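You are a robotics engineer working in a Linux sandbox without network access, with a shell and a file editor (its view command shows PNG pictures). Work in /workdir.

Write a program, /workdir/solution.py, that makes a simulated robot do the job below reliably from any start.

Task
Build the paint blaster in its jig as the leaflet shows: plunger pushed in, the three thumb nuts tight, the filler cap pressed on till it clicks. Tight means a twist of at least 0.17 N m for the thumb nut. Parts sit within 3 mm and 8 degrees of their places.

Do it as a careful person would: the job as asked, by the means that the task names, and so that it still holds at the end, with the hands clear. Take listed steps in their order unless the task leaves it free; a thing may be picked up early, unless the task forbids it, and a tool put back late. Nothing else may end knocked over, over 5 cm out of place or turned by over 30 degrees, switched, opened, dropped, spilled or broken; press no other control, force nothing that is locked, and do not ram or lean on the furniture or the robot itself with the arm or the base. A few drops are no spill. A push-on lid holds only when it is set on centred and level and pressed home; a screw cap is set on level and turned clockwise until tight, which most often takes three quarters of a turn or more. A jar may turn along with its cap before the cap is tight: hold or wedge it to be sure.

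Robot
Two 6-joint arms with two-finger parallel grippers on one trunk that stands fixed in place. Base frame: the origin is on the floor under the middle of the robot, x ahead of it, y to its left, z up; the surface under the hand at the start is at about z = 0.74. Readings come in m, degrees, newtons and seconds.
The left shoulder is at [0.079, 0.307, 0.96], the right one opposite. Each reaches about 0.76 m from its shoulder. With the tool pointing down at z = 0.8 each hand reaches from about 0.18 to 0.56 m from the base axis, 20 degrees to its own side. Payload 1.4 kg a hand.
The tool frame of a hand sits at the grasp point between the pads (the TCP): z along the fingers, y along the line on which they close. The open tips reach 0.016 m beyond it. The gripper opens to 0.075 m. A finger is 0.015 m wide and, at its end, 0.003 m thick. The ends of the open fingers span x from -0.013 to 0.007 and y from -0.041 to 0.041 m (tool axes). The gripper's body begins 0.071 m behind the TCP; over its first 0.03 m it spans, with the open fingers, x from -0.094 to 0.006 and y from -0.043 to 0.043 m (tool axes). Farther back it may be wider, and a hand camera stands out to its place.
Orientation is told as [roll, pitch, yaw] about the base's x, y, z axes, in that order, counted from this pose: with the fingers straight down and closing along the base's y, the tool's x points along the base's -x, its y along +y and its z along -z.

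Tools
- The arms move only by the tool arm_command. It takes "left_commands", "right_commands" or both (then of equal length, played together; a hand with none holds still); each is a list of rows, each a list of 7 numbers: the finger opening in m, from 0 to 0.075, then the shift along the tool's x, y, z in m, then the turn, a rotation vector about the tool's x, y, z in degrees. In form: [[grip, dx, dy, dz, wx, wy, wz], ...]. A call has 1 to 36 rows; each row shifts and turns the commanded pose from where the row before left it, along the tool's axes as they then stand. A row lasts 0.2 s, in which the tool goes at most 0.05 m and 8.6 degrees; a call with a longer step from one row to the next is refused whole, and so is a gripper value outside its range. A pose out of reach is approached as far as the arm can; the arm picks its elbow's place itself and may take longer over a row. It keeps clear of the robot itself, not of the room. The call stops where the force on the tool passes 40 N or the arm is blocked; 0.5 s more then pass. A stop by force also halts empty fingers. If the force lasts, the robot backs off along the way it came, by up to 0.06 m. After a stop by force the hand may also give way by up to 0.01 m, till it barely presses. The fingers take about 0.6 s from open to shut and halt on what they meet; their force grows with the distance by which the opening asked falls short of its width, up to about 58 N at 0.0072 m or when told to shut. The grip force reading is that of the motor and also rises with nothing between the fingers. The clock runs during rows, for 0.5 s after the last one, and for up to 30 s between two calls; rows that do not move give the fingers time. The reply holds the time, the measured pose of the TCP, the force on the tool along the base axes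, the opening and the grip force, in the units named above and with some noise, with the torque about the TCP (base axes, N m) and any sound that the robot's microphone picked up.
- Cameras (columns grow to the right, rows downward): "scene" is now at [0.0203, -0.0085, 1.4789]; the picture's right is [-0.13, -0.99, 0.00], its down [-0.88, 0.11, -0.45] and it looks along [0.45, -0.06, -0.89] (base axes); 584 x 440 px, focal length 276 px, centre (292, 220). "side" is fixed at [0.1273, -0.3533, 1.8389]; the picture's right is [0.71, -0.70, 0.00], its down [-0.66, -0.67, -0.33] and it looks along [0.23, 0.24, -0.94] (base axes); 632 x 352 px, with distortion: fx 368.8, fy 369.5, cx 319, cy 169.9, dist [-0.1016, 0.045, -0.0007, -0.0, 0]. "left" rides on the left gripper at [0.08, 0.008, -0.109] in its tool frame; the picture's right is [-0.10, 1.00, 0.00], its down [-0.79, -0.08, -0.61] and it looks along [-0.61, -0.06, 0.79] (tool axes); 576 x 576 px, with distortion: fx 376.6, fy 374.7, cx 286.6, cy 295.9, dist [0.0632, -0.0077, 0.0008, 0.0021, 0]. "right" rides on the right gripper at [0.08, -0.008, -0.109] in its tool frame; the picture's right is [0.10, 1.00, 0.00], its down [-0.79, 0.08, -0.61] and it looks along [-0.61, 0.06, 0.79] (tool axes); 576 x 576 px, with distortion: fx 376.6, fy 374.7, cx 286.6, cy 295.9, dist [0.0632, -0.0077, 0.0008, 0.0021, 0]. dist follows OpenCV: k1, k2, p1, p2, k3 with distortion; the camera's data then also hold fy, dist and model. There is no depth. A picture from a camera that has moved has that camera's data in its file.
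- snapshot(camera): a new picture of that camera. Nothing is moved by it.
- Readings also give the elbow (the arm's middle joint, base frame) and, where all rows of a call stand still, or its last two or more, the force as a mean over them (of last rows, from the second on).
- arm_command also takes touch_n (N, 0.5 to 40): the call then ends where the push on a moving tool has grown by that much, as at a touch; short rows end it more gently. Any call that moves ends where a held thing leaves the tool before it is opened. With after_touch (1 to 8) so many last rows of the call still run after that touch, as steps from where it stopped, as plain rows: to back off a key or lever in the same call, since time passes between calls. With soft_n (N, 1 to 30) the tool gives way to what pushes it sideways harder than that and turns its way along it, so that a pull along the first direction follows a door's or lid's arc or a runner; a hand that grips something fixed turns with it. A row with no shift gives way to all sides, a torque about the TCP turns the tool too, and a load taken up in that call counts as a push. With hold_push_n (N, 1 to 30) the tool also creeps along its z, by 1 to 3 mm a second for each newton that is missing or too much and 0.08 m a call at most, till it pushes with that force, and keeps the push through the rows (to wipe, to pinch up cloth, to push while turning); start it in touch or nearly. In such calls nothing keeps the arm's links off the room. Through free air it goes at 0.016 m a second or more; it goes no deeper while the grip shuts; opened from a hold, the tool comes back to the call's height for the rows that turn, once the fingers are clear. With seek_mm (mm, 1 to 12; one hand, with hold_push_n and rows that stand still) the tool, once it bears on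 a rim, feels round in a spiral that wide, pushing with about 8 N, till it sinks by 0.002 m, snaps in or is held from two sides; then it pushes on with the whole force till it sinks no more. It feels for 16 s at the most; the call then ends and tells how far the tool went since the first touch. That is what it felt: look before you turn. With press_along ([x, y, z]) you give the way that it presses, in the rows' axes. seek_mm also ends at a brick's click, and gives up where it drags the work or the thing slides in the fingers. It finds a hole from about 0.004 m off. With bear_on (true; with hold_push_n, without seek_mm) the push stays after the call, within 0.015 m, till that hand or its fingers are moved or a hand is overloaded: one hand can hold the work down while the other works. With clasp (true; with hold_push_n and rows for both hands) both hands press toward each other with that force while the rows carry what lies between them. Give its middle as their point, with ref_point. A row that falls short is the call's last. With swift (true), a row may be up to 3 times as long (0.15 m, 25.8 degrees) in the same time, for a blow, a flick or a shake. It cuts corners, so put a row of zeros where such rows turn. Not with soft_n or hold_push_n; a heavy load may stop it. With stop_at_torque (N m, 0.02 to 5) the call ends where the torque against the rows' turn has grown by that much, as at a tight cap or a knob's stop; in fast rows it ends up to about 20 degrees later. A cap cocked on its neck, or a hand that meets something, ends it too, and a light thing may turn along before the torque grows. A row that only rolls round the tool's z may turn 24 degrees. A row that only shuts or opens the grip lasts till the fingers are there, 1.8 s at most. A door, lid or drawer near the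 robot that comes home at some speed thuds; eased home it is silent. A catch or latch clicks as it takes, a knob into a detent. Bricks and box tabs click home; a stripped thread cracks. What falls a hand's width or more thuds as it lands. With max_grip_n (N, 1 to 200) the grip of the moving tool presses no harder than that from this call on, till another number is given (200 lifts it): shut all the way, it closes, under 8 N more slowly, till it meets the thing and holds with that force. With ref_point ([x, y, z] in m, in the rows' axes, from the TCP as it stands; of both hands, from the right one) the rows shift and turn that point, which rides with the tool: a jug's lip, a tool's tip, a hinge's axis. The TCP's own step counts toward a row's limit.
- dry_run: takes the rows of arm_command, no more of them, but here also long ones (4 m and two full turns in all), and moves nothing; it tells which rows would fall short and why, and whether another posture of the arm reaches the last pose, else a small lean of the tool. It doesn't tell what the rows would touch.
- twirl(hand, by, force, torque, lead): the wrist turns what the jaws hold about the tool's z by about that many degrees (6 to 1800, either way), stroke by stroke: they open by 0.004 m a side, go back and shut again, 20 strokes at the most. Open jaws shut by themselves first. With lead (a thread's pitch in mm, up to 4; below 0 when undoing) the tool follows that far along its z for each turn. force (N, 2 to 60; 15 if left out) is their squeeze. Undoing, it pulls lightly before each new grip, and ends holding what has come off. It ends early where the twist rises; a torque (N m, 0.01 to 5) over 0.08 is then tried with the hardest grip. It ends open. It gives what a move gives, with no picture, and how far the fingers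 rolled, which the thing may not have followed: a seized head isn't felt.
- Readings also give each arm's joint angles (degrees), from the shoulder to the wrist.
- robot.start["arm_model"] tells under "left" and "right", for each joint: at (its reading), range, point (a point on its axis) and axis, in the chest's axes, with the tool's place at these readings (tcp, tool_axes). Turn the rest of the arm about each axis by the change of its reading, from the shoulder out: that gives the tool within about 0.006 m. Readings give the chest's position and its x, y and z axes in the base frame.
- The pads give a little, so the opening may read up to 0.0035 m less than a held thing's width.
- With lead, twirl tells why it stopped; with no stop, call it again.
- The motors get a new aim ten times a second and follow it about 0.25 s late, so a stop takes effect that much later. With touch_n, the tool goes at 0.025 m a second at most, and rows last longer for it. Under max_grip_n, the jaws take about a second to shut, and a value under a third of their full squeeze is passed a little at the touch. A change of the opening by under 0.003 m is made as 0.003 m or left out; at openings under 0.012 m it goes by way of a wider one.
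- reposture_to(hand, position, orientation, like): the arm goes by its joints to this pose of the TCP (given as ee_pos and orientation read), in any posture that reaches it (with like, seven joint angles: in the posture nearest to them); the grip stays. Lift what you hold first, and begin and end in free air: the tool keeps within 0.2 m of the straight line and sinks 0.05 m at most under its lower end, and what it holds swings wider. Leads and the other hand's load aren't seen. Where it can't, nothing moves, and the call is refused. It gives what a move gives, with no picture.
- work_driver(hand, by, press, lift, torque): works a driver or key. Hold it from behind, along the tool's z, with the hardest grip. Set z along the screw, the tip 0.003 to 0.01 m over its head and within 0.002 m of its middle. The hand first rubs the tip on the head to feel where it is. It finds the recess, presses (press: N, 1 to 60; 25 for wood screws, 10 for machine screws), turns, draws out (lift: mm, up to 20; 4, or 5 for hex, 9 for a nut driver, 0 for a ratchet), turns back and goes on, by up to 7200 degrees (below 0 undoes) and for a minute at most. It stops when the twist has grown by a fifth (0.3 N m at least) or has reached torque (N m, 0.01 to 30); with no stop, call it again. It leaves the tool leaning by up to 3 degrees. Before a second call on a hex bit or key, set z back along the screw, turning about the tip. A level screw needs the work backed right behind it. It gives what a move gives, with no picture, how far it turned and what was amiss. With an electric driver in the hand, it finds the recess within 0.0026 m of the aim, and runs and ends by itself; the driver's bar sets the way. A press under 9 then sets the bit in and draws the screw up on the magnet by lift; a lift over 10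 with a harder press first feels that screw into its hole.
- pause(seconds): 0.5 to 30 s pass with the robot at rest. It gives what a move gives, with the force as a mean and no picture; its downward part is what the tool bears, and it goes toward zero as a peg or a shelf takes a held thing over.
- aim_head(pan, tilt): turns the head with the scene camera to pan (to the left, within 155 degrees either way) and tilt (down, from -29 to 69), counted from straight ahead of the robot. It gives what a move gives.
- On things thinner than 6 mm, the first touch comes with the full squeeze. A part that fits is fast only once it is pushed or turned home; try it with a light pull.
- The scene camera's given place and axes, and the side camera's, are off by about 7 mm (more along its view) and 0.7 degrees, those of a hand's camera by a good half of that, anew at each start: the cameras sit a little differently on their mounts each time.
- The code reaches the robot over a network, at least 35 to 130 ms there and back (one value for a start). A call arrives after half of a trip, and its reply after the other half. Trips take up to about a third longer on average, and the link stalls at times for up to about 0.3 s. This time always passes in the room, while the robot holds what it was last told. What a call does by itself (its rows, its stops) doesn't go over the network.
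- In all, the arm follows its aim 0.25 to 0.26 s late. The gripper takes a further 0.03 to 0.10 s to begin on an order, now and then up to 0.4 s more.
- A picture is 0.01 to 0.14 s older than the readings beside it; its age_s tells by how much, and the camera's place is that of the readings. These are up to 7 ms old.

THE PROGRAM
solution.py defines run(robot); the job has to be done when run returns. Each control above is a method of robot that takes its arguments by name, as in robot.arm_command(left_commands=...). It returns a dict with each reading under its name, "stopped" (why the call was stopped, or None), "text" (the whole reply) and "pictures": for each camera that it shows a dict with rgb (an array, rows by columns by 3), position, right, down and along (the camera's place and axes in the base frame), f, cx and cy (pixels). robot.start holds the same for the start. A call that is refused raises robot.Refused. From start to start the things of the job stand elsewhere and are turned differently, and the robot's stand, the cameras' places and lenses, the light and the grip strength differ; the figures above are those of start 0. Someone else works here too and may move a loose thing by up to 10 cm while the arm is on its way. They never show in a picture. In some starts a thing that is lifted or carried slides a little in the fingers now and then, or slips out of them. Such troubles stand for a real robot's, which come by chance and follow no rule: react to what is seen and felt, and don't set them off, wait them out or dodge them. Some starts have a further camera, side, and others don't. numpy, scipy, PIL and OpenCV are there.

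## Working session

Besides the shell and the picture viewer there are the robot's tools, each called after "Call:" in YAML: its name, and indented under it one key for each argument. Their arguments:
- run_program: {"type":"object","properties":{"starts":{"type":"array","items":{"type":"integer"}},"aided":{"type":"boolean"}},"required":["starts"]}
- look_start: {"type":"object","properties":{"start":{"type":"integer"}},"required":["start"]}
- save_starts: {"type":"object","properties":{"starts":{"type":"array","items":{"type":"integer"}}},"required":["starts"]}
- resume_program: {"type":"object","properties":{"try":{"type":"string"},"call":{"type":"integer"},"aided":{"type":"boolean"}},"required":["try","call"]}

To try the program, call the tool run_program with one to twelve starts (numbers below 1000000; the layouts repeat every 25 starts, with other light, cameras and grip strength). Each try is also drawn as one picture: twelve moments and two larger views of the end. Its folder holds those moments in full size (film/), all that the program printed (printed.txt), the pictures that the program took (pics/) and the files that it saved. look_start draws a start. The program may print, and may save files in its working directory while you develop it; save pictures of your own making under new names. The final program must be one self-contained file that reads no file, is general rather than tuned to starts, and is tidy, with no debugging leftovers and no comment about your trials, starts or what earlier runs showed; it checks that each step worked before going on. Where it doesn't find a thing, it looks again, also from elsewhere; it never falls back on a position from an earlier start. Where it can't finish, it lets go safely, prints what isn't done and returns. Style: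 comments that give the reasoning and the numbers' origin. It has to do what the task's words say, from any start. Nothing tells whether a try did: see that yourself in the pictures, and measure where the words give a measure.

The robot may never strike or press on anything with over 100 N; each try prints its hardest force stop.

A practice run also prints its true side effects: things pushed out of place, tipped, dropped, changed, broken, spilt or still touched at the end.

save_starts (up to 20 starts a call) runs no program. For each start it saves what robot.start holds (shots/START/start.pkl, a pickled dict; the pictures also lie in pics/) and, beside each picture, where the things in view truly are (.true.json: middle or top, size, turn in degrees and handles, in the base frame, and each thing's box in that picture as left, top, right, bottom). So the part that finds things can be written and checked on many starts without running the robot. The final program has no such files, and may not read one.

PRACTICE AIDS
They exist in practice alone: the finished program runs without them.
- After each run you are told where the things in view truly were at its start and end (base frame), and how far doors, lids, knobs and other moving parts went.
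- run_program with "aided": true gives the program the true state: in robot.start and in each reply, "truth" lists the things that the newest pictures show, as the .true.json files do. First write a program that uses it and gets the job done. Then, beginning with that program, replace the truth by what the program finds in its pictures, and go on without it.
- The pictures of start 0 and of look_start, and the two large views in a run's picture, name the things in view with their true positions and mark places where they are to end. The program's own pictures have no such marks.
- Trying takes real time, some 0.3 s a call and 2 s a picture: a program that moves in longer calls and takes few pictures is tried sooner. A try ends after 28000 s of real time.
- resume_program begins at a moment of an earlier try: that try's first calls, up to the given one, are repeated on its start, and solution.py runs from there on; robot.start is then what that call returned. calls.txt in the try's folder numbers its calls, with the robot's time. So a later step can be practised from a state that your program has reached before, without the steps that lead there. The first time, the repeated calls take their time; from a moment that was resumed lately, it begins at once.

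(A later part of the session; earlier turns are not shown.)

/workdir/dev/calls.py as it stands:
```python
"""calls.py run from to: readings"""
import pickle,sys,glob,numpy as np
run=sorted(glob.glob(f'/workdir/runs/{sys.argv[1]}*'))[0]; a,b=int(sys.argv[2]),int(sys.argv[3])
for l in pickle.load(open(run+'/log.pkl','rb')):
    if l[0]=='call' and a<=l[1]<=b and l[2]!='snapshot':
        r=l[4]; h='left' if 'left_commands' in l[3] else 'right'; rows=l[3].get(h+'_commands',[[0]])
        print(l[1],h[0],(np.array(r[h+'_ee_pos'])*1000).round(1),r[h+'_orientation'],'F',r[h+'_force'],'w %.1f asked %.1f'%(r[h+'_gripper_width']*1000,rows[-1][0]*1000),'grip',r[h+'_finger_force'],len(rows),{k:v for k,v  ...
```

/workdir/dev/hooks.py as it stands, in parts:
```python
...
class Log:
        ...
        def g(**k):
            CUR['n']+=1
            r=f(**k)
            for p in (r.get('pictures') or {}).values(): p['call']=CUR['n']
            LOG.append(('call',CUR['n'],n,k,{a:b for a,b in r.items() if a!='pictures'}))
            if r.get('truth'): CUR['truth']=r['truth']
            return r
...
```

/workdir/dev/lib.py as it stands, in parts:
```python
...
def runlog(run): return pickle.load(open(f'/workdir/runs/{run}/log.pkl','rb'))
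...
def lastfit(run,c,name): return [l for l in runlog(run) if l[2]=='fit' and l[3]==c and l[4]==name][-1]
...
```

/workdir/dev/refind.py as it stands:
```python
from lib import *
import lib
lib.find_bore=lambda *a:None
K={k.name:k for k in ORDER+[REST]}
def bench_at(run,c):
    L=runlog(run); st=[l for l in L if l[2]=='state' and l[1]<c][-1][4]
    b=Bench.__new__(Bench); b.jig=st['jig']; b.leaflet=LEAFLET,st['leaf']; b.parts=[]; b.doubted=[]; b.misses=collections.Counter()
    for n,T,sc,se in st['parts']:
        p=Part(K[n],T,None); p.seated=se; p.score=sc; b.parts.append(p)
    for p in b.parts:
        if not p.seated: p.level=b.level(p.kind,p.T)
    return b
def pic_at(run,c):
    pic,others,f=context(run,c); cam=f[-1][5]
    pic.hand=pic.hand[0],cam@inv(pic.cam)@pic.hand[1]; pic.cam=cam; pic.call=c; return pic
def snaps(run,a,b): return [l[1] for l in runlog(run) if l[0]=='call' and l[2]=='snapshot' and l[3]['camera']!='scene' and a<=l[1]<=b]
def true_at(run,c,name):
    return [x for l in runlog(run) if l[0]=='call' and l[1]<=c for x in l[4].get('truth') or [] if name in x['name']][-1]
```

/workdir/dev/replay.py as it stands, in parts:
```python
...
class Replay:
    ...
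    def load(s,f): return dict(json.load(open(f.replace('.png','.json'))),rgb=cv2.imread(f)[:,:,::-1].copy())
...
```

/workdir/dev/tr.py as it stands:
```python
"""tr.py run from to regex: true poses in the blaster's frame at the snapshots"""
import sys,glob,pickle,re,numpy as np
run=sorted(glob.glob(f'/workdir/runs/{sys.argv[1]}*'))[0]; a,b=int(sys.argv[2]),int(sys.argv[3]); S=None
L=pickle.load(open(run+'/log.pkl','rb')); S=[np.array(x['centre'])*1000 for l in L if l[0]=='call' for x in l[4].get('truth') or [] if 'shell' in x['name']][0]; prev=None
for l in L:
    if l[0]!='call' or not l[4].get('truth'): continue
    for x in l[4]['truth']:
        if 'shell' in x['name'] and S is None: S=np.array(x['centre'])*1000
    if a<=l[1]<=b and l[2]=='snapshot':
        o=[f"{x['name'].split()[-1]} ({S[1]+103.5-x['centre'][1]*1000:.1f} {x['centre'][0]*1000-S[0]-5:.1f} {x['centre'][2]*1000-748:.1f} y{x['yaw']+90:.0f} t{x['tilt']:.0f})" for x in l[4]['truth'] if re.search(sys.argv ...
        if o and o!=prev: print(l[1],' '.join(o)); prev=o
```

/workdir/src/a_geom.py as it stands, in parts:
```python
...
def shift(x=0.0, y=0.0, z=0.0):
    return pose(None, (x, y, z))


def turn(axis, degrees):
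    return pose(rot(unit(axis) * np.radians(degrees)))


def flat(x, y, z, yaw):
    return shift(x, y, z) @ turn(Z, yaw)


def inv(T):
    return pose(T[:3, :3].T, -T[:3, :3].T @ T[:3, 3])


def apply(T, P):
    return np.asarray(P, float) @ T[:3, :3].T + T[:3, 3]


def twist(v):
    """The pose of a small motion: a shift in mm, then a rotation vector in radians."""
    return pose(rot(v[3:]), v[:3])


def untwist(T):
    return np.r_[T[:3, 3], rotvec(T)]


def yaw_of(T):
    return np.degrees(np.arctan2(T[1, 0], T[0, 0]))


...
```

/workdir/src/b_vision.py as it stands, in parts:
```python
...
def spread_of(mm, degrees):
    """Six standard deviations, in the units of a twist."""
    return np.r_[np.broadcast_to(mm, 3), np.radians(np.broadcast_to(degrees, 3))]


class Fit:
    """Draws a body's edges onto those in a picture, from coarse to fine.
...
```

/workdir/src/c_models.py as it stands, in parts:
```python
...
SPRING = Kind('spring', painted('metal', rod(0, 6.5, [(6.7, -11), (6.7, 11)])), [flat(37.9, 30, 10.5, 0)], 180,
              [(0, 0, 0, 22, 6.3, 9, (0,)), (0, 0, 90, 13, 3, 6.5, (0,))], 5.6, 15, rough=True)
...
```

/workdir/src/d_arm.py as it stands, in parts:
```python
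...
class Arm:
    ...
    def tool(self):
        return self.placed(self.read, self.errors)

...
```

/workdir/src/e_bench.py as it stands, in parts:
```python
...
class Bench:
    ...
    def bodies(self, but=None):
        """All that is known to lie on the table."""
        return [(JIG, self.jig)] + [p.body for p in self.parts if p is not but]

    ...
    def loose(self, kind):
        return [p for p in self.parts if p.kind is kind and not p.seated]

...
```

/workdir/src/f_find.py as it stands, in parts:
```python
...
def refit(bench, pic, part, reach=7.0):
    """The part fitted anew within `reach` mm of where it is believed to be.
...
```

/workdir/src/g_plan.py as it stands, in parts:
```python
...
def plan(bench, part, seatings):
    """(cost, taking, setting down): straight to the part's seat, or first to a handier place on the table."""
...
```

View /workdir/tmp/a.png

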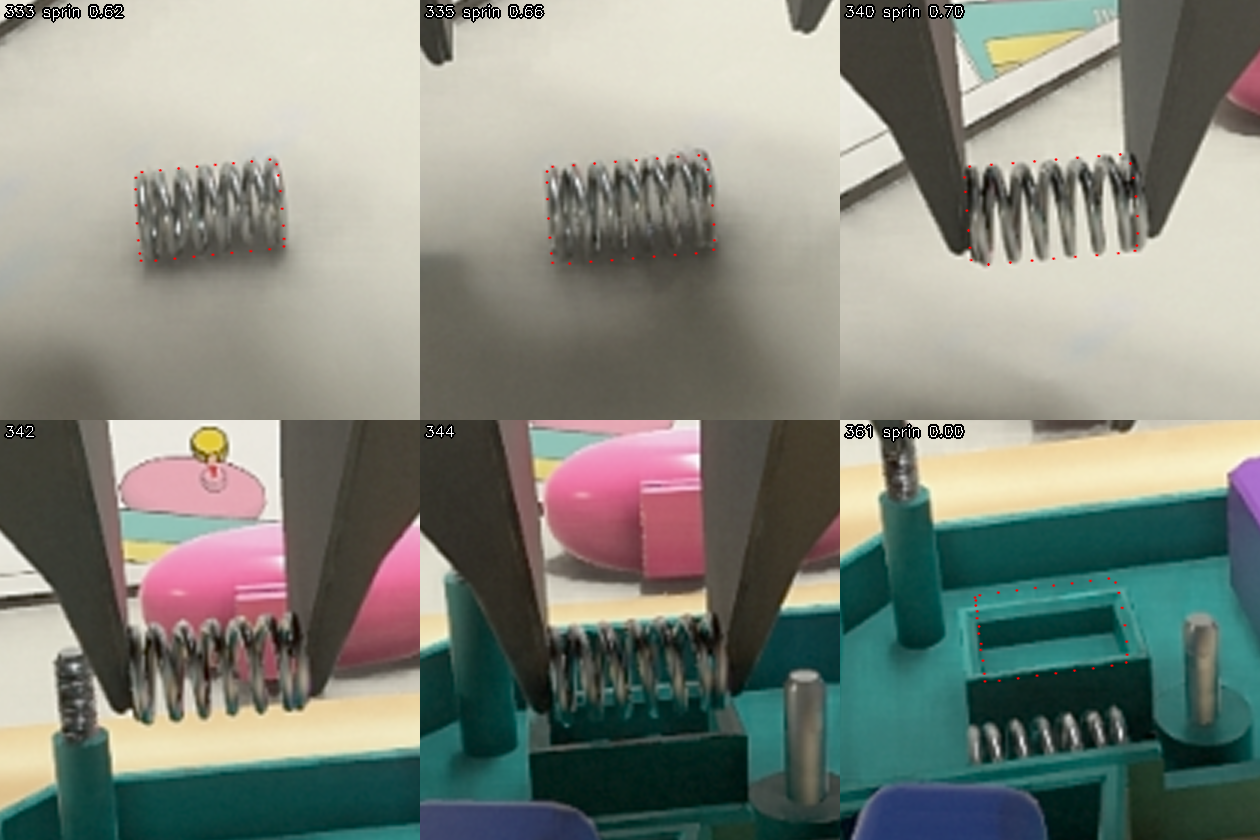

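```bash
cd /workdir; cat src/b_vision.py
```

```text
# ---------------------------------------------------------------------------------------------
# Vision: bodies are modelled as convex solids, and their edges are laid over the pictures.
# ---------------------------------------------------------------------------------------------
# Colours of upward faces as the cameras show them (RGB). They only predict the sign and the hue
# of the step across an edge. The last number is 0 where the brightness can't be foretold: metal
# mirrors the lamps, and white plastic is brighter or darker than the table as the shadows fall.
PAINTS = {
    'table': (178, 174, 160, 1), 'wood': (225, 185, 125, 1), 'teal': (35, 160, 148, 1),
    'blue': (45, 80, 205, 1), 'purple': (115, 45, 165, 1), 'white': (225, 220, 203, 0),
    'orange': (240, 115, 35, 1), 'red': (220, 45, 40, 1), 'pink': (240, 75, 135, 1),
    'yellow': (235, 205, 40, 1), 'black': (50, 50, 50, 1), 'hole': (10, 10, 10, 1),
    'metal': (125, 122, 118, 0), 'rod': (80, 80, 80, 1), 'finger': (48, 47, 44, 1),
}
PAINT_INDEX = {name: i for i, name in enumerate(PAINTS)}
PAINT_RGB = np.array([v[:3] for v in PAINTS.values()], float)
PAINT_SURE = np.array([v[3] for v in PAINTS.values()], bool)
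# Brightness and two hue axes of the log of RGB. Shadows shift only the first.
OPPONENT = np.array([[1 / 3, 1 / 3, 1 / 3], [0.8, -0.8, 0], [0.5, 0.5, -1.0]], np.float32)


def tones(rgb):
    return np.log(np.asarray(rgb, np.float32) + 25) @ OPPONENT.T


def disc(d):
    return cv2.getStructuringElement(cv2.MORPH_ELLIPSE, (int(d) | 1,) * 2)


# The clearances in mm that are told apart; below zero, bodies overlap.
MARGINS = (-2, 0, 1, 2, 3, 4, 6, 9, 13, 18, 25)


class Shape:
    """A body made of convex solids, with points along all its edges."""

    def __init__(self, items, step=2.0, rough=False):
        """items: (solid, name of its paint) pairs. A rough body is known by its texture alone."""
        verts, planes, edges = [], [], []
        for solid, _ in items:
            k, n = solid.shape[:2]
            idx = np.arange(k * n).reshape(k, n) + sum(map(len, verts))
            mid = solid.mean((0, 1))
            nxt = np.roll(solid, -1, 1)
            side = np.cross(nxt[1:] - solid[:-1], solid[1:] - nxt[:-1]).reshape(-1, 3)
            caps = [np.cross(solid[r] - mid, nxt[r] - mid).sum(0) for r in (0, -1)]
            at = np.vstack([((solid[1:] + nxt[:-1]) / 2).reshape(-1, 3), solid[0].mean(0), solid[-1].mean(0)])
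            normal = unit(np.vstack([side] + caps))
            normal *= np.where(((at - mid) * normal).sum(1) < 0, -1, 1)[:, None]
            f0 = sum(map(len, planes))
            face = np.arange((k - 1) * n).reshape(k - 1, n) + f0
            rings = np.vstack([np.full(n, f0 + (k - 1) * n), face, np.full(n, f0 + (k - 1) * n + 1)])
            for parts in ((idx, np.roll(idx, -1, 1), rings[:-1], rings[1:]),
                          (idx[:-1], idx[1:], np.roll(face, 1, 1), face)):
                edges.append(np.stack([a.ravel() for a in np.broadcast_arrays(*parts, len(verts))], 1))
            planes.append(np.c_[normal, -(at * normal).sum(1)])
            verts.append(solid.reshape(-1, 3))
        self.items, self.rough, self.cell = items, rough, step / 2.5
        self.paint = np.array([PAINT_INDEX[name] for _, name in items])
        self.verts, self.planes = np.vstack(verts), np.vstack(planes)
        self.faces = np.array([len(p) for p in planes])
        self.first_face = np.cumsum(self.faces) - self.faces
        self.first_vert = np.cumsum([0] + [len(v) for v in verts[:-1]])
        self.middle = (self.verts.min(0) + self.verts.max(0)) / 2
        self.radius = np.linalg.norm(self.verts - self.middle, axis=1).max()
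        e = np.vstack(edges)
        length = np.linalg.norm(self.verts[e[:, 1]] - self.verts[e[:, 0]], axis=1)
        e, length = e[length > 0.3], length[length > 0.3]
        count = np.maximum(1, np.round(length / step)).astype(int)
        self.frac = np.concatenate([(np.arange(c) + 0.5) / c for c in count])
        e, self.share = np.repeat(e, count, 0), np.repeat(length / count, count)
        a, b = self.verts[e[:, 0]], self.verts[e[:, 1]]
        self.ends, self.owner = e[:, :2], e[:, 4]
        self.points, self.tangents = a + (b - a) * self.frac[:, None], unit(b - a)
        self.n1, self.n2 = self.planes[e[:, 2], :3], self.planes[e[:, 3], :3]
        # Faces that meet at under 35 degrees are facets of something round: no crease shows.
        self.sharp = (self.n1 * self.n2).sum(1) < 0.82

    def depth_of(self, P):
        """How deep the points lie in the body; below zero outside, never more than they are away."""
        d = P @ self.planes[:, :3].T + self.planes[:, 3]
        return -np.maximum.reduceat(d, self.first_face, 1).min(1)

    def skin(self):
        """Points all over the surface, about a twelfth of each solid's size apart."""
        out = []
        for solid, _ in self.items:
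            apart = max(1.5, np.ptp(solid, axis=(0, 1)).max() / 12)
            ends = [np.broadcast_to(ring.mean(0), solid[:1].shape) for ring in (solid[0], solid[-1])]
            P = np.concatenate([ends[0], solid, ends[1]])
            # First from ring to ring, then round each ring.
            for closed in (False, True):
                P = np.concatenate([np.linspace(a, b, int(np.abs(b - a).max() / apart) + 1, endpoint=False)
                                    for a, b in zip(P, np.roll(P, -1, 0) if closed else P[1:])]).swapaxes(0, 1)
            P = P.reshape(-1, 3)
            out.append(P[np.unique(np.round(P / apart * 1.5), axis=0, return_index=True)[1]])
        return np.vstack(out + [self.verts])

    def roofs(self):
        """A map of the body's height, grown by each of the margins, and the place of its first cell."""
        corner = self.verts.min(0)[:2] - MARGINS[-1] - 2 * self.cell
        size = np.ceil((self.verts.max(0)[:2] + MARGINS[-1] + 2 * self.cell - corner) / self.cell).astype(int)
        grid = corner + self.cell * (np.indices(size).reshape(2, -1).T + 0.5)
        # Seen from 100 m above, the rays are as good as parallel.
        above, rays = pose(np.diag([1, -1, -1]), (0, 0, 1e5)), np.c_[grid * (1e-5, -1e-5), np.ones(len(grid))]
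        depth = np.concatenate([cast([(self, above)], some)[0] for some in np.array_split(rays, 16)])
        roof = np.maximum(1e5 - depth, -1e3).reshape(size).astype(np.float32)
        return np.dstack([(cv2.dilate if m > 0 else cv2.erode)(roof, disc(2 * round(abs(m) / self.cell))) + m
                          for m in MARGINS]), corner

    def roof_at(self, P):
        roofs, corner = self.roofs
        i, j = np.clip((P[:, :2] - corner) / self.cell, 0, np.array(roofs.shape[:2]) - 1).astype(int).T
        return roofs[i, j]

    def room(self, P):
        """The largest margin that the points keep from the body as they come down on it from above."""
        P = P[P[:, 2] < self.verts[:, 2].max() + MARGINS[-1]]
        free = (self.roof_at(P) < P[:, 2:]).all(0).sum()
        return MARGINS[free - 1] if free else -5


def cast(bodies, rays):
    """First hits of camera rays (z = 1) on (shape, pose in the camera) pairs.

    Gives the depth, the face's normal, the paint and the index of the body (-1: none).
    """
    depth, normal = np.full(len(rays), np.inf), np.zeros((len(rays), 3))
    paint, who = np.zeros(len(rays), int), np.full(len(rays), -1)
    for index, (shape, T) in enumerate(bodies):
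        V = apply(T, shape.verts)
        uv = V[:, :2] / np.maximum(V[:, 2:], 1e-3)
        lo, hi = np.minimum.reduceat(uv, shape.first_vert), np.maximum.reduceat(uv, shape.first_vert)
        near = np.nonzero(((rays[:, :2] >= lo.min(0)) & (rays[:, :2] <= hi.max(0))).all(1))[0]
        u, v = rays[near, :1], rays[near, 1:2]
        r, s = np.nonzero((u >= lo[:, 0]) & (u <= hi[:, 0]) & (v >= lo[:, 1]) & (v <= hi[:, 1]))
        if not len(r):
            continue
        r, count = near[r], shape.faces[s]
        start = np.cumsum(count) - count
        face = np.repeat(shape.first_face[s] - start, count) + np.arange(count.sum())
        n = shape.planes[:, :3] @ T[:3, :3].T
        d = shape.planes[:, 3] - n @ T[:3, 3]
        rate = n[face, 0] * np.repeat(rays[r, 0], count) + n[face, 1] * np.repeat(rays[r, 1], count) + n[face, 2]
        t = -d[face] / np.where(np.abs(rate) < 1e-9, 1e-9, rate)
        inward = rate <= -1e-9
        enter = np.maximum.reduceat(np.where(inward, t, -np.inf), start)
        leave = np.minimum.reduceat(np.where(inward, np.inf, t), start)
        entry = np.maximum.reduceat(np.where(t == np.repeat(enter, count), face, 0), start)
        hit = np.nonzero((enter < leave) & (enter > 0) & (enter < depth[r]))[0]
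        hit = hit[np.argsort(-enter[hit])]
        depth[r[hit]], normal[r[hit]] = enter[hit], n[entry[hit]]
        paint[r[hit]], who[r[hit]] = shape.paint[s[hit]], index
    return depth, normal, paint, who


class Picture:
    """One picture with its lens. `cam` is the camera's pose: as told at first, then as corrected."""

    def __init__(self, data):
        self.rgb = np.asarray(data['rgb'])
        self.size = np.array(self.rgb.shape[1::-1])
        self.f = np.array([data['f'], data.get('fy') or data['f']], float)
        self.c = np.array([data['cx'], data['cy']], float)
        self.dist = np.zeros(5) if data.get('dist') is None else np.array(data['dist'], float)
        axes = np.array([data['right'], data['down'], data['along']], float).T
        self.cam = self.told = pose(square_up(axes), np.array(data['position']) * 1000)

    def project(self, P):
        """Pixels of points given in the camera's frame."""
        z = np.maximum(P[..., 2], 1)
        x, y = P[..., 0] / z, P[..., 1] / z
        r = np.minimum(x * x + y * y, 2.5)
        k1, k2, p1, p2, k3 = self.dist
        g = 1 + r * (k1 + r * (k2 + r * k3))
        return np.stack([x * g + 2 * p1 * x * y + p2 * (r + 2 * x * x),
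                         y * g + p1 * (r + 2 * y * y) + 2 * p2 * x * y], -1) * self.f + self.c

    def pixels(self, P):
        return self.project(apply(inv(self.cam), P))

    def rays(self, px):
        K = np.array([[self.f[0], 0, self.c[0]], [0, self.f[1], self.c[1]], [0, 0, 1]])
        xy = cv2.undistortPoints(np.array(px, float).reshape(-1, 1, 2), K, self.dist).reshape(-1, 2)
        return np.c_[xy, np.ones(len(xy))]

    def on_level(self, px, z):
        """Where the pixels' rays meet the level z."""
        r = self.rays(px) @ self.cam[:3, :3].T
        return self.cam[:3, 3] + r * ((z - self.cam[2, 3]) / np.minimum(r[:, 2:], -1e-3))

    def inside(self, px, margin=3):
        return ((px > margin) & (px < self.size - 1 - margin)).all(-1)

    def scale(self, p):
        """Pixels to the mm at a point; for one beside the picture, as at the picture's corner."""
        p = apply(inv(self.cam), p)
        return self.f[0] / max(p[2], 0.65 * np.linalg.norm(p), 20)

    @functools.lru_cache(8)
    def layer(self, blur, pitch=0):
        """The picture smoothed; with a pitch in pixels, bright just where it has stripes that fine."""
        image = self.rgb.astype(np.float32)
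        if pitch:
            grey = np.log(cv2.GaussianBlur(image.mean(2), (0, 0), 0.6) + 25)
            lines = np.maximum(*(cv2.morphologyEx(grey, op, disc(pitch * 0.8 + 2))
                                 for op in (cv2.MORPH_TOPHAT, cv2.MORPH_BLACKHAT)))
            # The shell's rims are as fine as the spring's coils, but teal.
            lines *= tones(cv2.GaussianBlur(image, (0, 0), 0.6))[..., 1] > -0.3
            lines = cv2.morphologyEx(np.clip((lines - 0.06) / 0.1, 0, 1), cv2.MORPH_CLOSE, disc(pitch * 1.2))
            image = np.dstack([60 + 100 * cv2.morphologyEx(lines, cv2.MORPH_OPEN, disc(pitch * 1.6))] * 3)
        return cv2.GaussianBlur(image, (0, 0), blur)


def sample(image, px):
    px = px.astype(np.float32)
    return cv2.remap(image, px[..., 0], px[..., 1], cv2.INTER_LINEAR, borderMode=cv2.BORDER_REPLICATE)


class Edges:
    """The edge points of one body that should show in a picture, and the colour step across each."""

    def __init__(self, pic, shape, T, others=(), most=600):
        self.pic, self.shape = pic, shape
        # The turns of the spring are 3.4 mm apart.
        self.pitch = max(2, round(3.4 * pic.scale(apply(T, shape.middle)))) if shape.rough else 0
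        eye = inv(pic.cam)
        bodies = [(s, eye @ B) for s, B in [(shape, T)] + list(others)]
        T, up = bodies[0][1], eye[:3, 2]
        sight = inv(T)[:3, 3] - shape.points
        a, b = (sight * shape.n1).sum(1) > 0, (sight * shape.n2).sum(1) > 0
        i = np.nonzero((a != b) | (a & shape.sharp))[0]
        P = apply(T, shape.points[i])
        keep = pic.inside(pic.project(P)) & (P[:, 2] > 20) & (np.hypot(P[:, 0], P[:, 1]) < 1.55 * P[:, 2])
        thin = max(1.0, keep.sum() / most)
        self.framed = keep.mean() if len(keep) else 0.0
        keep = np.nonzero(keep)[0][np.arange(0, keep.sum() - 0.5, thin).astype(int)]
        i, P = i[keep], P[keep]
        # Two rays pass a hair to either side of each point and tell what is seen there.
        across = np.cross(P, shape.tangents[i] @ T[:3, :3].T)
        slant = np.linalg.norm(across, axis=1) / np.linalg.norm(P, axis=1)
        both = np.vstack([P + 0.06 * unit(across), P - 0.06 * unit(across)])
        depth, normal, paint, who = (v.reshape((2, len(i)) + v.shape[1:]) for v in cast(bodies, both / both[:, 2:]))
        # Light comes from above: upright faces get about a third of what level ones get.
        normal[who < 0] = up
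        shade = 0.38 + 0.62 * np.clip(normal @ up, -0.2, 1)
        look = tones(PAINT_RGB[paint] * shade[..., None])
        step = look[0] - look[1]
        self.outline = paint[0] != paint[1]
        if shape.rough:
            step = np.outer((who[0] == 0) * 1.0 - (who[1] == 0), X)
        # Shadows change the brightness and not the hue, so the hue leads wherever it changes.
        coloured = np.linalg.norm(step[:, 1:], axis=1) > 0.3
        sure = PAINT_SURE[paint].all(0) | (paint == PAINT_INDEX['white']).all(0) | shape.rough
        self.gain = np.where(coloured[:, None], (0.3, 1, 1), 1)
        step *= self.gain
        step[~sure, 0] = 0
        # Seen at under 17 degrees, a glossy side mirrors what lies at its foot. Then the foot doesn't
        # show, and the upper edge shows in colours that can't be foretold.
        mirror = ((np.abs((normal * unit(P)).sum(2)) < 0.3) & (np.abs(normal @ up) < 0.5) & (who == 0)).any(0) & shape.sharp[i]
        foot = mirror & self.outline & (np.abs(shape.tangents[i] @ T[:3, :3].T @ up) < 0.5)
        sure &= ~mirror
        self.signed = (coloured & ~mirror) | (sure & (np.linalg.norm(step, axis=1) > 0.15))
        self.step, self.index = unit(step), i
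        # An outline between two paints is a true step; a crease is rounded and only shaded.
        self.weight = np.where(self.outline, 1.0, 0.5) * np.minimum(
            thin * shape.share[i] * slant * pic.f[0] / P[:, 2] / 4, 1.5)
        hidden = depth.max(0) < P[:, 2] - 1.0
        self.clear = self.framed * (1 - (hidden & (who > 0).any(0)).sum() / max(len(i), 1))
        shows = self.signed | (~sure & (self.outline | ((normal[0] * normal[1]).sum(1) < 0.82)))
        own = (who == 0).any(0) & ((who == 0) | (depth > P[:, 2] - 1.0)).all(0)
        self.only(~hidden & ~foot & own & (slant > 0.2) & shows)

    def only(self, keep):
        for name in ('index', 'step', 'gain', 'signed', 'outline', 'weight'):
            setattr(self, name, getattr(self, name)[keep])
        return self

    def lay(self, T):
        """The points' pixels, the normals there, and how a pixel moves as its point moves in the body."""
        T = inv(self.pic.cam) @ T
        P = apply(T, self.shape.points[self.index])
        px = self.pic.project(P)
        slope = np.stack([self.pic.project(P + 0.05 * T[:3, k]) - px for k in range(3)], 2) / 0.05
        t = unit(np.einsum('nij,nj->ni', slope, self.shape.tangents[self.index]))
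        return px, np.c_[-t[:, 1], t[:, 0]], slope

    def likeness(self, rise):
        """How much of each rise (points, places, tones) is of the kind that the point expects."""
        rise = rise * self.gain[:, None].astype(np.float32)
        along = np.maximum(np.einsum('nsc,nc->ns', rise, self.step.astype(np.float32)), 0)
        whole = np.sqrt(np.einsum('nsc,nsc->ns', rise, rise)) + 1e-6
        # Edges between two greys are faint; they count from half the strength on.
        return np.where(self.signed[:, None], along ** 3 / whole ** 2, 2 * whole)

    def match(self, T, reach):
        """Offsets in pixels to the like steps in the picture, sought about `reach` pixels round.

        Also gives how sure each is (0 to 1) and how it changes as the point moves in the body's axes.
        """
        px, n, slope = self.lay(T)
        coarse = max(1, round(reach / 3))
        image = self.pic.layer(0.6 * coarse, self.pitch)
        half = round(2.5 * reach / coarse + 2)
        s = np.arange(-half, half + 0.1, 0.5) * coarse
        line, t = px[:, None] + n[:, None] * s[:, None], n[:, None, ::-1] * (1, -1)
        v = sum(sample(image, line + k * t) for k in (-1.2, 0, 1.2)) / 3
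        # Steps are taken relative to one level for each line: a log would pull them to the dark side.
        level = v[:, np.abs(s) <= reach + 1.5].mean(1, keepdims=True) + 25
        g = self.likeness(((v[:, 2:] - v[:, :-2]) / level) @ OPPONENT.T)
        left, mid, right = g[:, :-2], g[:, 1:-1], g[:, 2:]
        at = s[2:-2] + 0.25 * coarse * (left - right) / np.minimum(left - 2 * mid + right, -1e-9)
        # Each peak votes by its strength (a step of 6% a pixel counts half) and by its nearness.
        vote = np.where((mid >= left) & (mid > right), mid ** 2 / (mid ** 2 + 0.06 ** 2), 0)
        at = np.where(vote > 0, at, 0)
        vote *= np.exp(-0.5 * (at / reach) ** 2)
        total = np.maximum(vote.sum(1), 1e-9)
        offset = (vote * at).sum(1) / total
        spread = (vote * (at - offset[:, None]) ** 2).sum(1) / total
        sure = np.minimum(total, 1) / (1 + spread / (0.4 + 0.25 * reach ** 2))
        return offset, sure, np.einsum('ni,nij->nj', n, slope)


def spread_of(mm, degrees):
    """Six standard deviations, in the units of a twist."""
    return np.r_[np.broadcast_to(mm, 3), np.radians(np.broadcast_to(degrees, 3))]


class Fit:
    """Draws a body's edges onto those in a picture, from coarse to fine.

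    The body is expected at `prior`, give or take `spread` along and about the axes of `frame`.
    T is the pose found, score the share of its edges that the picture bears out, and info the
    information that the picture gives on a twist in that frame.
    """

    def __init__(self, pic, shape, T, spread, reach, others=(), frame=None, prior=None, most=600):
        prior = T if prior is None else prior
        F = shift(*apply(prior, shape.middle)) if frame is None else frame
        self.prior, self.frame, self.prior_info = prior, F, np.diag(spread ** -2.0)
        self.sight = apply(inv(F), pic.cam[:3, 3]) - apply(inv(F) @ prior, shape.middle)
        self.T, self.score, self.info, self.clear, self.length = T, 0.0, np.zeros((6, 6)), 0.0, 0.0
        for reach in [r for r in (24, 16, 11, 7.5, 5, 3.3, 2.2, 1.5) if r <= reach] + [1.0]:
            edges = Edges(pic, shape, self.T, others, most)
            if reach > 3 and edges.outline.sum() > 12:
                edges.only(edges.outline)
            if len(edges.index) < 6:
                self.score = 0.0
                return
            for _ in range(3):
                offset, sure, G = edges.match(self.T, reach)
                B = inv(F) @ self.T
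                G = G @ B[:3, :3].T
                J = np.c_[G, np.cross(apply(B, shape.points[edges.index]), G)]
                # The points' errors aren't independent: one of unit weight is taken as good to a pixel.
                w = sure * edges.weight / max(1.0, reach / 2) ** 2
                self.info = J.T @ (J * w[:, None])
                away = untwist(B @ inv(prior) @ F)
                d = np.linalg.solve(self.info + self.prior_info, J.T @ (w * offset) - away / spread ** 2)
                self.T = F @ twist(d) @ B
            self.score = np.average(sure, weights=edges.weight)
            self.clear, self.length = edges.clear, 4 * edges.weight.sum()


def blend(fits, mm=0.0):
    """The pose on which fits with one prior agree, if each camera's place is known to that many mm.

    Blur lets a small body's size tell its distance only to 1.5%, so no fit has much say along its sight.
    """
    F, prior, info, pull = fits[0].frame, fits[0].prior, fits[0].prior_info, 0
    for fit in fits:
        doubt = np.pad(0.015 ** 2 * np.outer(fit.sight, fit.sight) + mm ** 2 * np.eye(3), (0, 3))
        share = np.linalg.inv(np.eye(6) + fit.info @ doubt)
        info = info + share @ fit.info
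        pull = pull + share @ (fit.info + fit.prior_info) @ untwist(inv(F) @ fit.T @ inv(prior) @ F)
    return F @ twist(np.linalg.solve(info, pull)) @ inv(F) @ prior


def search(pic, shape, T, radius, turns, others=(), count=4, pivot=None, level=True):
    """The likeliest poses of a body that lies as at T, but shifted, turned and, unless level, a little tilted."""
    middle = apply(T, shape.middle if pivot is None else pivot)
    scale = pic.scale(middle)
    # The grid's mesh is a 15th of the body's radius, but between 1.3 and 5 pixels; it has 121 lines at most.
    cell = max(np.clip(shape.radius * scale / 15, 1.3, 5), radius * scale / 60)
    steps = np.arange(-round(radius * scale / cell), round(radius * scale / cell) + 1) * cell / scale
    grid = np.array([(x, y, 0) for x in steps for y in steps if np.hypot(x, y) <= radius + 1])
    eye, found, slopes = inv(pic.cam), [], None
    for angle in turns:
        B = shift(*middle) @ turn(Z, angle) @ shift(*-middle) @ T
        edges = Edges(pic, shape, B, most=160)
        if len(edges.index) < 8:
            continue
        if slopes is None:
            blur = round(cell * 0.6, 1)
            slopes = np.dstack(np.gradient(tones(pic.layer(blur, edges.pitch)) * (blur / 0.6) ** 0.5, axis=(1, 0)))
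        n = edges.lay(B)[1].astype(np.float32)[:, None]
        px = pic.project(apply(eye @ B, shape.points[edges.index])[:, None] + grid @ eye[:3, :3].T)
        g = slopes[tuple(np.clip(px + 0.5, 0, pic.size - 1).astype(int).T[::-1].swapaxes(1, 2))]
        like = edges.likeness(g[..., :3] * n[..., :1] + g[..., 3:] * n[..., 1:])
        stray = edges.likeness(g[..., :3] * n[..., 1:] - g[..., 3:] * n[..., :1])
        # A step counts if it runs along the edge, not across it.
        vote = like ** 2 / (like ** 2 + 6 * stray ** 2 + 0.04 ** 2) * pic.inside(px)
        score = edges.weight @ vote / edges.weight.sum()
        for k in np.argsort(-score)[:12]:
            found.append((score[k], shift(*grid[k]) @ B))
    best = []
    for _, B in sorted(found, key=lambda f: -f[0]):
        if all(np.abs(apply(B, shape.verts) - apply(C, shape.verts)).max() > 3.5 * cell / scale for C in best):
            best.append(B)
            if len(best) == count:
                break
    spread = spread_of((6, 6, 1.5), (0.7, 0.7, 8)) if level else spread_of((6, 6, 4), 8)
    return [Fit(pic, shape, B, spread, (1.7 if level else 3) * cell, others, most=250) for B in best]


def patches(mask):
    """The pixels of each connected patch of a mask, the largest first."""
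    count, labels, stats, _ = cv2.connectedComponentsWithStats(mask.astype(np.uint8))
    return [np.argwhere(labels == k)[:, ::-1] for k in 1 + np.argsort(-stats[1:count, 4]) if stats[k, 4] >= 12]


def hued(pic, paint, table):
    """A mask of the pixels in that paint. The hue is counted from the table's, which undoes a colour cast."""
    hue = tones(pic.layer(0.6))[..., 1:]
    hue = hue - np.median(hue[table], axis=0)
    like = (tones(PAINTS[paint][:3]) - tones(PAINTS['table'][:3]))[1:]
    along = hue @ like / (like @ like)
    # The nearest two paints, yellow and orange, are 21 degrees of hue apart.
    same = (along > 0.45) & (along < 1.9) & (hue @ unit(like) > np.cos(np.radians(19)) * np.linalg.norm(hue, axis=2))
    return cv2.morphologyEx(same.astype(np.uint8), cv2.MORPH_OPEN, disc(3)) > 0
```

```bash
cd /workdir/dev; cat > spr.py <<'E'
from refind import *
import re,lib
def blend2(fits,vague,mm=0.0):
    F, prior, info, pull = fits[0].frame, fits[0].prior, fits[0].prior_info, 0
    for fit in fits:
        doubt = np.pad(vague ** 2 * np.outer(fit.sight, fit.sight) + mm ** 2 * np.eye(3), (0, 3))
        share = np.linalg.inv(np.eye(6) + fit.info @ doubt)
        info = info + share @ fit.info
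        pull = pull + share @ (fit.info + fit.prior_info) @ untwist(inv(F) @ fit.T @ inv(prior) @ F)
    return F @ twist(np.linalg.solve(info, pull)) @ inv(F) @ prior
rows=[]
for run in sorted(glob.glob('/workdir/runs/02[5-9]*')):
    run=run.split('/')[-1]
    try: L=runlog(run)
    except Exception: continue
    cur=False; done=False
    for i,l in enumerate(L):
        if l[0]=='call':
            if l[4].get('truth'):
                truth=l[4]['truth']
                for x in truth:
                    if 'shell' in x['name']: S=np.array(x['centre'])*1000
        elif l[2]=='state': jig=l[4]['jig']
        elif l[2]=='say' and not done:
            s=l[3]
            if s.startswith('PLAN'): cur=s.startswith('PLAN spring'); plan=s.split(); hc=None; touched=0; off=None
            if not cur: continue
            if s.startswith('take spring 0'): tc=l[1]
            if s.startswith('touched'): touched=float(s.split()[1])
            if s.startswith('held') and hc is None: hc=l[1]; hs=s
            if s.startswith('off'): off=np.array(re.findall(r'\[([^\]]*)\]',s)[0].split(),float); tr=truth; oc=l[1]
            if s.startswith('down') and off is not None:
                done=True
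                c=[x for x in tr if 'spring' in x['name']]
                if not c: continue
                true=np.array([S[1]+103.5-c[0]['centre'][1]*1000,c[0]['centre'][0]*1000-S[0]-5,c[0]['centre'][2]*1000-748])
                if abs(true[1]-30)>20: continue
                b=bench_at(run,tc); part=b.loose(SPRING)[0]
                ft=lastfit(run,tc,'spring'); pt=pic_at(run,tc); fh=[f for f in L if f[2]=='fit' and f[3]==hc and f[4]=='spring']; ph=pic_at(run,hc)
                # true spring in the camera of the hover picture = true spring in the camera of the first held picture
                cam=[f for f in L if f[2]=='learn' and f[1]==oc and f[4]=='camera']
                if not cam: continue
                rel=apply(inv(cam[-1][8])@jig,true); tool=ph.cam@inv(ph.seat); frame=flat(*tool[:3,3],yaw_of(tool@turn(Z,90))+90)
                truep=apply(inv(frame)@ph.cam,rel); mid=lambda T: apply(inv(frame)@T,SPRING.shape.middle)
                prior=fh[0][6]; o=[mid(prior)-truep]
                part.T=ft[6]; fit=refit(b,pt,part,4); d=(blend2([fit],0.3)-blend2([fit],0.015))[:3,3]*(1,1,0)
                new=shift(*d)@prior; o.append(mid(new)-truep)
                for sx,sz,reach in ((1.5,1,5),(4,2.7,16),(3,0.7,11),(4,0.5,11)):
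                    f=Fit(ph,SPRING.shape,new,spread_of((sx,0.7,sz),(0.3,0.05,1.5)),reach,[ph.hand]+b.bodies(but=part),frame)
                    o.append(mid(blend2([f],0.3))-truep)
                    if sx==4 and sz>2: g=f
                g.prior_info=np.diag(spread_of((3,0.7,0.7),(0.3,0.05,1.5))**-2.)
                print(run[-3:],plan[3],'touched',touched,' '.join(f'({v[0]:5.1f} {v[2]:5.1f})' for v in o),flush=True); rows.append(o)
A=np.array(rows); print('mean x',A[:,:,0].mean(0),'sd',A[:,:,0].std(0),'z',A[:,:,2].mean(0),A[:,:,2].std(0))
E
python spr.py
```

```text
100 10 touched 0.33 (  0.8   0.6) (  0.9   0.6) (  0.3   0.9) (  0.6   0.7) (  0.1   0.7) (  0.0   0.7)
101 10 touched -0.06 (  2.2   1.3) (  2.8   1.3) (  2.2   1.5) (  1.9   1.5) (  1.8   1.4) (  1.6   1.3)
107 10 touched -0.55 ( -0.2   0.4) ( -0.2   0.4) ( -0.2   0.4) (  0.1   0.6) ( -0.3   0.4) ( -0.3   0.4)
114 41 touched -0.41 ( -0.3  -0.5) (  3.4  -0.5) (  2.2   0.8) (  2.3   1.4) (  0.1  -0.1) ( -0.7  -0.4)
124 28 touched 0 ( -0.5  -0.8) (  2.5  -0.8) (  1.8  -0.4) (  1.4  -0.1) (  0.7  -0.7) (  0.3  -0.8)
106 10 touched 0.35 ( -1.4   0.1) ( -0.4   0.1) ( -0.4   0.0) ( -0.2  -0.2) ( -0.3   0.1) ( -0.3   0.1)
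109 10 touched -0.47 (  1.2   0.5) (  1.2   0.5) ( -0.2   1.1) (  0.2   0.9) ( -0.7   0.6) ( -0.8   0.6)
110 10 touched -1.85 (  1.0   0.6) (  2.7   0.6) (  2.1   0.9) (  1.1   0.7) (  0.2   0.7) ( -0.1   0.7)
116 20 touched -0.7 (  3.8   0.9) (  3.8   0.9) (  3.9   0.9) (  3.3   0.9) (  3.2   0.9) (  2.1   0.9)
117 10 touched 0.24 (  2.6   0.8) (  2.8   0.8) (  1.6   1.4) (  1.6   1.6) (  1.1   0.9) (  1.1   0.8)
118 41 touched 0.04 ( -5.5  -0.6) ( -0.6  -0.6) ( -0.7  -0.6) ( -0.9  -0.7) ( -0.8  -0.6) ( -0.8  -0.6)
119 10 touched -2.2 ( -0.7   2.3) ( -0.6   2.3) (  0.6   1.7) (  0.9   1.2) (  0.8   2.2) (  0.8   2.3)
120 10 touched -0.66 ( -1.1   0.6) (  0.9   0.6) (  0.6   0.6) (  0.4   0.4) (  0.4   0.6) (  0.2   0.6)
121 10 touched -1.38 (  1.3  -1.0) (  2.2  -1.0) ( -0.1  -0.1) ( -0.2  -0.2) ( -0.9  -0.9) ( -1.0  -1.0)
122 10 touched -0.92 (  2.2  -0.5) (  1.9  -0.5) (  1.1  -0.2) (  1.2  -0.3) (  0.8  -0.5) (  0.8  -0.5)
129 10 touched -0.03 (  1.2   0.1) (  2.0   0.1) (  0.3   0.9) (  0.2   0.6) ( -0.3   0.2) ( -0.3   0.2)
136 28 touched -0.24 (  1.4   0.2) (  1.7   0.2) (  1.6   0.2) (  1.2  -0.2) (  1.2   0.2) (  0.9   0.2)
130 20 touched 1.16 (  1.7   1.2) (  2.7   1.2) (  1.3   2.0) (  1.3   1.6) (  0.5   1.4) (  0.4   1.3)
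131 10 touched -0.72 (  2.9   1.6) (  1.6   1.6) (  1.1   1.7) (  0.9   1.3) (  0.9   1.6) (  0.8   1.6)
132 10 touched 0.27 (  0.3   0.1) (  1.2   0.1) ( -0.1   0.6) (  0.3   0.3) ( -0.6   0.1) ( -0.6   0.1)
133 10 touched 0.02 ( -3.9  -0.3) ( -2.7  -0.3) ( -1.3  -0.8) ( -1.1  -1.1) ( -1.5  -0.4) ( -1.6  -0.3)
134 10 touched -0.44 (  0.0   0.3) (  0.6   0.3) ( -1.4   1.1) ( -1.4   0.5) ( -2.1   0.4) ( -2.2   0.3)
135 10 touched -2.69 ( -0.1   0.2) (  2.1   0.2) (  0.1   1.1) (  0.2   0.9) ( -0.6   0.4) ( -0.6   0.3)
137 28 touched -1.21 (  0.5  -0.5) ( -0.3  -0.5) (  0.5  -1.1) (  0.2  -1.1) (  1.2  -0.7) (  1.5  -0.6)
139 35 touched -0.24 (  1.4  -0.3) (  4.1  -0.3) (  2.4   1.5) (  2.6   1.6) ( -0.2   0.3) ( -1.1  -0.1)
140 10 touched -1.24 (  1.4  -0.6) ( -0.3  -0.6) ( -1.2  -0.2) ( -0.5  -0.8) ( -1.4  -0.5) ( -1.5  -0.5)
141 20 touched -0.85 (  1.5   0.8) (  1.1   0.8) (  0.4   1.2) (  0.9   0.5) ( -0.2   0.9) ( -0.3   0.9)
142 10 touched -0.37 (  4.4   0.0) (  4.0   0.0) (  1.2   1.1) (  1.1   1.2) (  0.3   0.2) (  0.2   0.1)
143 35 touched -1.03 ( -3.4  -4.0) (  1.1  -4.0) ( -1.9  -0.9) ( -2.4  -1.1) ( -6.6  -3.0) ( -8.0  -3.7)
160 10 touched -1.43 ( -0.1   0.0) (  1.2   0.0) (  0.9   0.1) (  0.9   0.2) (  0.8   0.1) (  0.8   0.0)
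163 10 touched -0.86 (  1.3   0.2) (  1.0   0.2) (  0.3   0.5) (  0.4   0.3) ( -0.1   0.3) ( -0.3   0.3)
mean x [ 0.52  1.42  0.61  0.59 -0.08 -0.3 ] sd [2.05 1.52 1.25 1.15 1.57 1.71] z [0.12 0.12 0.57 0.42 0.23 0.16] [1.05 1.05 0.81 0.82 0.92 1.  ]
```

```bash
cd /workdir/dev; python - <<'E'
import re,glob,pickle,numpy as np
A=[]
for run in sorted(glob.glob('/workdir/runs/02[5-9]*')):
    try: L=pickle.load(open(run+'/log.pkl','rb'))
    except Exception: continue
    for l in L:
        if l[0]=='note' and l[2]=='say':
            s=l[3]
            if s.startswith('PLAN'): cur=s[5:12]
            if s.startswith(('down','ring')): v=np.array(re.findall(r'\[([^\]]*)\]',s)[-2].split(),float)
            if s.startswith('push'): A.append((round(np.hypot(*v[:2]),1),v[:3],cur,run[-3:],l[1]))
A.sort(key=lambda a:-a[0]); print(len(A)); [print(a) for a in A[:14]]
E
W=200 ./P 029_start160 0 9999 'PLAN|AGAIN|REDO|STUCK|TIGHT' | head -70
```

```text
305
(np.float64(11.1), array([ 3.9, 10.4, -1.1]), 'spring ', '143', 357)
(np.float64(7.0), array([-4. , -5.8, -0.6]), 'spring ', '143', 616)
(np.float64(6.1), array([-0.8, -6. ,  2.4]), 'spring ', '107', 259)
(np.float64(4.6), array([2.2, 4. , 2.3]), 'tank le', '134', 345)
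(np.float64(4.0), array([-2.2,  3.3, -0.4]), 'tank ri', '132', 351)
(np.float64(3.7), array([3.2, 1.8, 1.7]), 'cover l', '100', 431)
(np.float64(3.5), array([-3.4, -0.6,  2.3]), 'tank le', '120', 400)
(np.float64(3.4), array([ 1. , -3.3,  0.6]), 'nozzle ', '117', 182)
(np.float64(3.4), array([-2.9, -1.8,  2.4]), 'trigger', '132', 305)
(np.float64(3.3), array([ 3. ,  1.3, -0.3]), 'barrel ', '141', 258)
(np.float64(3.1), array([-2.9, -1.1,  1.4]), 'tank le', '160', 406)
(np.float64(3.0), array([2.1, 2.1, 1.9]), 'air cha', '142', 67)
(np.float64(2.9), array([-2.4, -1.6,  0.5]), 'pump cy', '112', 149)
(np.float64(2.9), array([-0.9, -2.8,  0.3]), 'nozzle ', '119', 263)
52 PLAN air chamber right 28 42 True
54 AGAIN air chamber the air chamber is not where it was
61 PLAN air chamber right 35 42 True
81 PLAN valve block right 20 50 True
103 PLAN pump cylinder right 0 24.40 False
118 PLAN pump cylinder right 0 24.40 True
143 AGAIN pump cylinder the pump cylinder does not go down
161 PLAN pump cylinder right 0 24.40 True
181 PLAN plunger left 35 22 True
211 PLAN nozzle right -12 45 False
226 PLAN nozzle right 0 45 True
245 PLAN barrel right 0 12.20 True
265 PLAN spring left 10 22 True
286 PLAN trigger right 0 16.40 False
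303 PLAN trigger left 0 16.40 True
330 REDO trigger
337 AGAIN trigger the fingers came down on the trigger
344 PLAN trigger right 20 64 True
352 AGAIN trigger the fingers came down on the trigger
360 PLAN trigger right 10 64 True
388 PLAN tank left 0 15.80 True
410 PLAN cover left 0 15 True
441 PLAN thumb nut left 28 23.40 True
485 TIGHT 18 0
493 REDO plunger right 20
508 REDO plunger right 20
522 PLAN thumb nut right 0 23.40 True
561 TIGHT 18 0
568 PLAN thumb nut left -24 23.40 True
589 AGAIN thumb nut the thumb nut has come off its stud
```

```bash
cd /workdir/dev; W=200 ./P 029_start160 568 592; python tr.py 029_start160 565 600 'nut' | cut -c1-220; python calls.py 029_start160 578 592 | cut -c1-200; echo; W=200 ./P 029_start160 118 145; python tr.py 029_start160 118 165 'cyl'
```

```text
568 DEPTH 0.44 195.90 True
568 PLAN thumb nut left -24 23.40 True
571 take thumb nut 22 0.61 [1.2 -0.6 2.3 0 0 0.2]
573 take thumb nut 0 0.65 [-2 0.1 2.7 0 0 -1.6]
574 touched 1.82
575 at [0.6 -0.9 -2.1 -0.1 0.3 0.2]
576 at [-0.4 -0.7 -2.4 0.3 0 -0.1]
577 at [-0.5 -0.5 -2.6 0.2 0 0.3]
578 width 23.90 23.40
580 held 0.45 [1.1 0 0.3 0 0 -0.1] 0.50 [1.6 -0.1 2.1 0 0.2 -0.2] 23.90 False
582 held 0.60 [0.2 0.2 0.4 0 0 0] 0.58 [0.7 0.2 1.7 0 0.5 0] 23.90 True
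584 held 0.56 [0.2 0.3 0.4 0 0 0] 0.53 [0.6 0.2 1.7 0 0.4 0] 23.90 True
584 off [-1.6 -0.7 0.7 -0.1 -0.3 -0.7]
585 down [1.9 -1.5 1.5 -0.2 -0.4 0.3] [ 1.2 -0.4  0.3]
586 nut [-1.1 0.8 6.8 0.3 0.2 -60.1] [ 0.3 -1.6  1.4] [0.06 0.1  0.04] 23.90 [0. 0. 0.]
587 nut [4.3 -8.8 3.2 -0.5 -1.6 -59.5] [-2.  -2.1  2.5] [ 0.01 -0.12 -0.01] 23.30 [0. 0. 0.]
588 nut [3.6 -7 3.1 -0.8 -1.8 -59.2] [-0.8 -3.4  3.3] [-0.13  0.06  0.05] 23.30 [-1.5   0.   -0.97]
589 >> left joints allow a turn about the tool's z of: [110, -130] stopped in row 17 (left hand): the held thing left the tool; the commanded pose is now the measured one
589 nut [21.7 1.9 2.3 1.3 -4.9 -1.9] [ 0.5 -0.8  3.1] [-0.12 -0.13  0.02] 0.00 [-3.   0.  -1.9]
589 AGAIN thumb nut the thumb nut has come off its stud
566 nut (16.5 55.0 40.0 y209 t0) nut (187.5 -158.0 -3.0 y250 t0) nut (205.5 34.0 40.0 y214 t0)
580 nut (16.5 55.0 40.0 y209 t0) nut (190.5 -158.0 26.0 y250 t0) nut (205.5 34.0 40.0 y214 t0)
582 nut (16.5 55.0 40.0 y209 t0) nut (7.5 -63.0 73.0 y270 t0) nut (205.5 34.0 40.0 y214 t0)
584 nut (16.5 55.0 40.0 y209 t0) nut (9.5 -68.0 56.0 y269 t0) nut (205.5 34.0 40.0 y214 t0)
594 nut (15.5 53.0 40.0 y210 t0) nut (7.5 -67.0 45.0 y-82 t0) nut (204.5 33.0 40.0 y215 t0)
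578 l [221.7 -27.5 755.1] [1.2, 20.1, -7.8] F [0.5, -0.2, 2.1] w 23.9 asked 0.0 grip 21.4 2 {'max_grip_n': 25}  
579 l [223.1 -26.6 784.3] [1.1, 20.1, -7.8] F [-0.5, -1.3, -0.1] w 23.9 asked 0.0 grip 21.2 5   
581 l [316.6 161.3 829.3] [2.5, 20.6, 12.5] F [-3.5, 0.6, -0.1] w 23.9 asked 0.0 grip 21.3 13   
583 l [311.9 160.2 811.9] [2.3, 21.1, 11.7] F [-4.7, 0.5, 0.8] w 23.9 asked 0.0 grip 20.5 7   
585 l [316.2 160.2 806.6] [2.1, 20.8, 12.7] F [1.2, -0.4, 0.3] w 23.9 asked 0.0 grip 20.9 8   
586 l [318.3 148.5 812.8] [3.2, 27.1, -106.7] F [0.3, -1.6, 1.4] w 23.9 asked 0.0 grip 21.3 22   
587 l [316.1 141.1 807.2] [3.7, 25.2, -106.0] F [-2.0, -2.1, 2.5] w 23.3 asked 0.0 grip 27.0 23 {'swift': True, 'max_grip_n': 30}  
588 l [317.  143.1 807.1] [3.6, 24.9, -105.8] F [-0.8, -3.4, 3.3] w 23.3 asked 0.0 grip 27.4 23 {'swift': True, 'max_grip_n': 30}  
589 l [333.6 141.8 801.5] [5.7, 18.8, -48.4] F [0.5, -0.8, 3.1] w 0.0 asked 0.0 grip 42.5 23 {'swift': True, 'max_grip_n': 30}  stopped in row 17 (left hand): the held thing left the tool;
590 l [334.5 141.1 802.2] [5.9, 18.5, -48.4] F [-0.1, -0.3, 0.3] w 0.0 asked 0.0 grip 43.6 4   
591 l [335.3 141.9 802.5] [6.0, 18.5, -48.5] F [0.7, -0.1, 0.3] w 10.9 asked 11.0 grip 0.0 2   
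592 l [334.  142.9 849.1] [6.0, 18.8, -48.6] F [1.1, 0.6, 0.9] w 10.9 asked 11.0 grip 0.1 6   

118 PLAN pump cylinder right 0 24.40 True
120 take pump cylinder 22 0.72 [0.3 -0.2 -0.7 0.2 -0.1 -0.4]
122 take pump cylinder 0 0.68 [-1.3 0 -0.5 0.3 -0.1 -0.2]
123 touched -0.18
124 at [-0.1 1 -0.4 -0.1 0 -0.2]
125 width 23.10 24.40
127 held 0.60 [0.7 -0.3 -0.4 0.1 0 0] 0.60 [0.5 -0.3 -0.6 0.1 -0.2 -0] 23.10 False
129 held 0.31 [1.2 0.3 -0.8 -0.1 0 0.2] 0.24 [2.3 -0.3 0.2 -0.1 -3.1 2.3] 22.70 True
131 held 0.30 [1 0.2 -0.5 -0.1 0 0] 0.22 [3.3 -0.6 0.5 -0.1 -1.7 4.3] 22.70 True
131 off [0.4 1.1 -0.4 0 0.1 -0.1]
132 down [-0.6 0.2 5.2 0.2 0.1 0.1] [-3.3 -3.6 -0.8]
133 down [-1.2 0.8 5 0.5 0.3 0.1] [2.1 1.4 0.1]
134 ring [3.5, 5, 6.5, 8] [0.8 0.5 5.3 0.2 0.2 0.1] [-4.4 -3.8  0.4]
135 down [-1.5 0.9 5.5 0.5 0.3 0.3] [3.  4.  0.1]
136 ring [5, 6.5, 8] [0.5 0.3 4.9 0.1 0 -0] [-4.6 -4.8  1.5]
137 down [-0.4 2 5.7 0.5 0.2 0.1] [1.7 1.  0.7]
138 ring [6.5, 8] [-0.1 0.3 5.7 0.1 0.2 0.1] [2.9 1.6 0.9]
139 down [0.2 0.5 5.5 0.1 0.2 0.1] [-0.7 -0.9 -0.9]
140 ring [8] [-1.5 0.2 5.9 0 0.2 0.1] [3.3 2.6 2.4]
141 down [-1.4 0.8 5.8 0.3 0.4 0.2] [3.9 5.4 1.1]
142 ring [] [-0.9 0.5 5.3 0.2 0.1 0.2] [1.1 0.4 0.4]
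143 down [-0.4 0.3 4.9 0.3 0 0.2] [-3.3 -4.6  1.5]
143 AGAIN pump cylinder the pump cylinder does not go down
120 cylinder (419.5 -32.0 6.0 y188 t0)
127 cylinder (418.5 -30.0 34.0 y188 t0)
129 cylinder (151.5 22.0 45.0 y0 t13)
131 cylinder (151.5 22.0 23.0 y0 t13)
146 cylinder (317.5 12.0 23.0 y-51 t15)
155 cylinder (319.5 11.0 6.0 y-49 t0)
```

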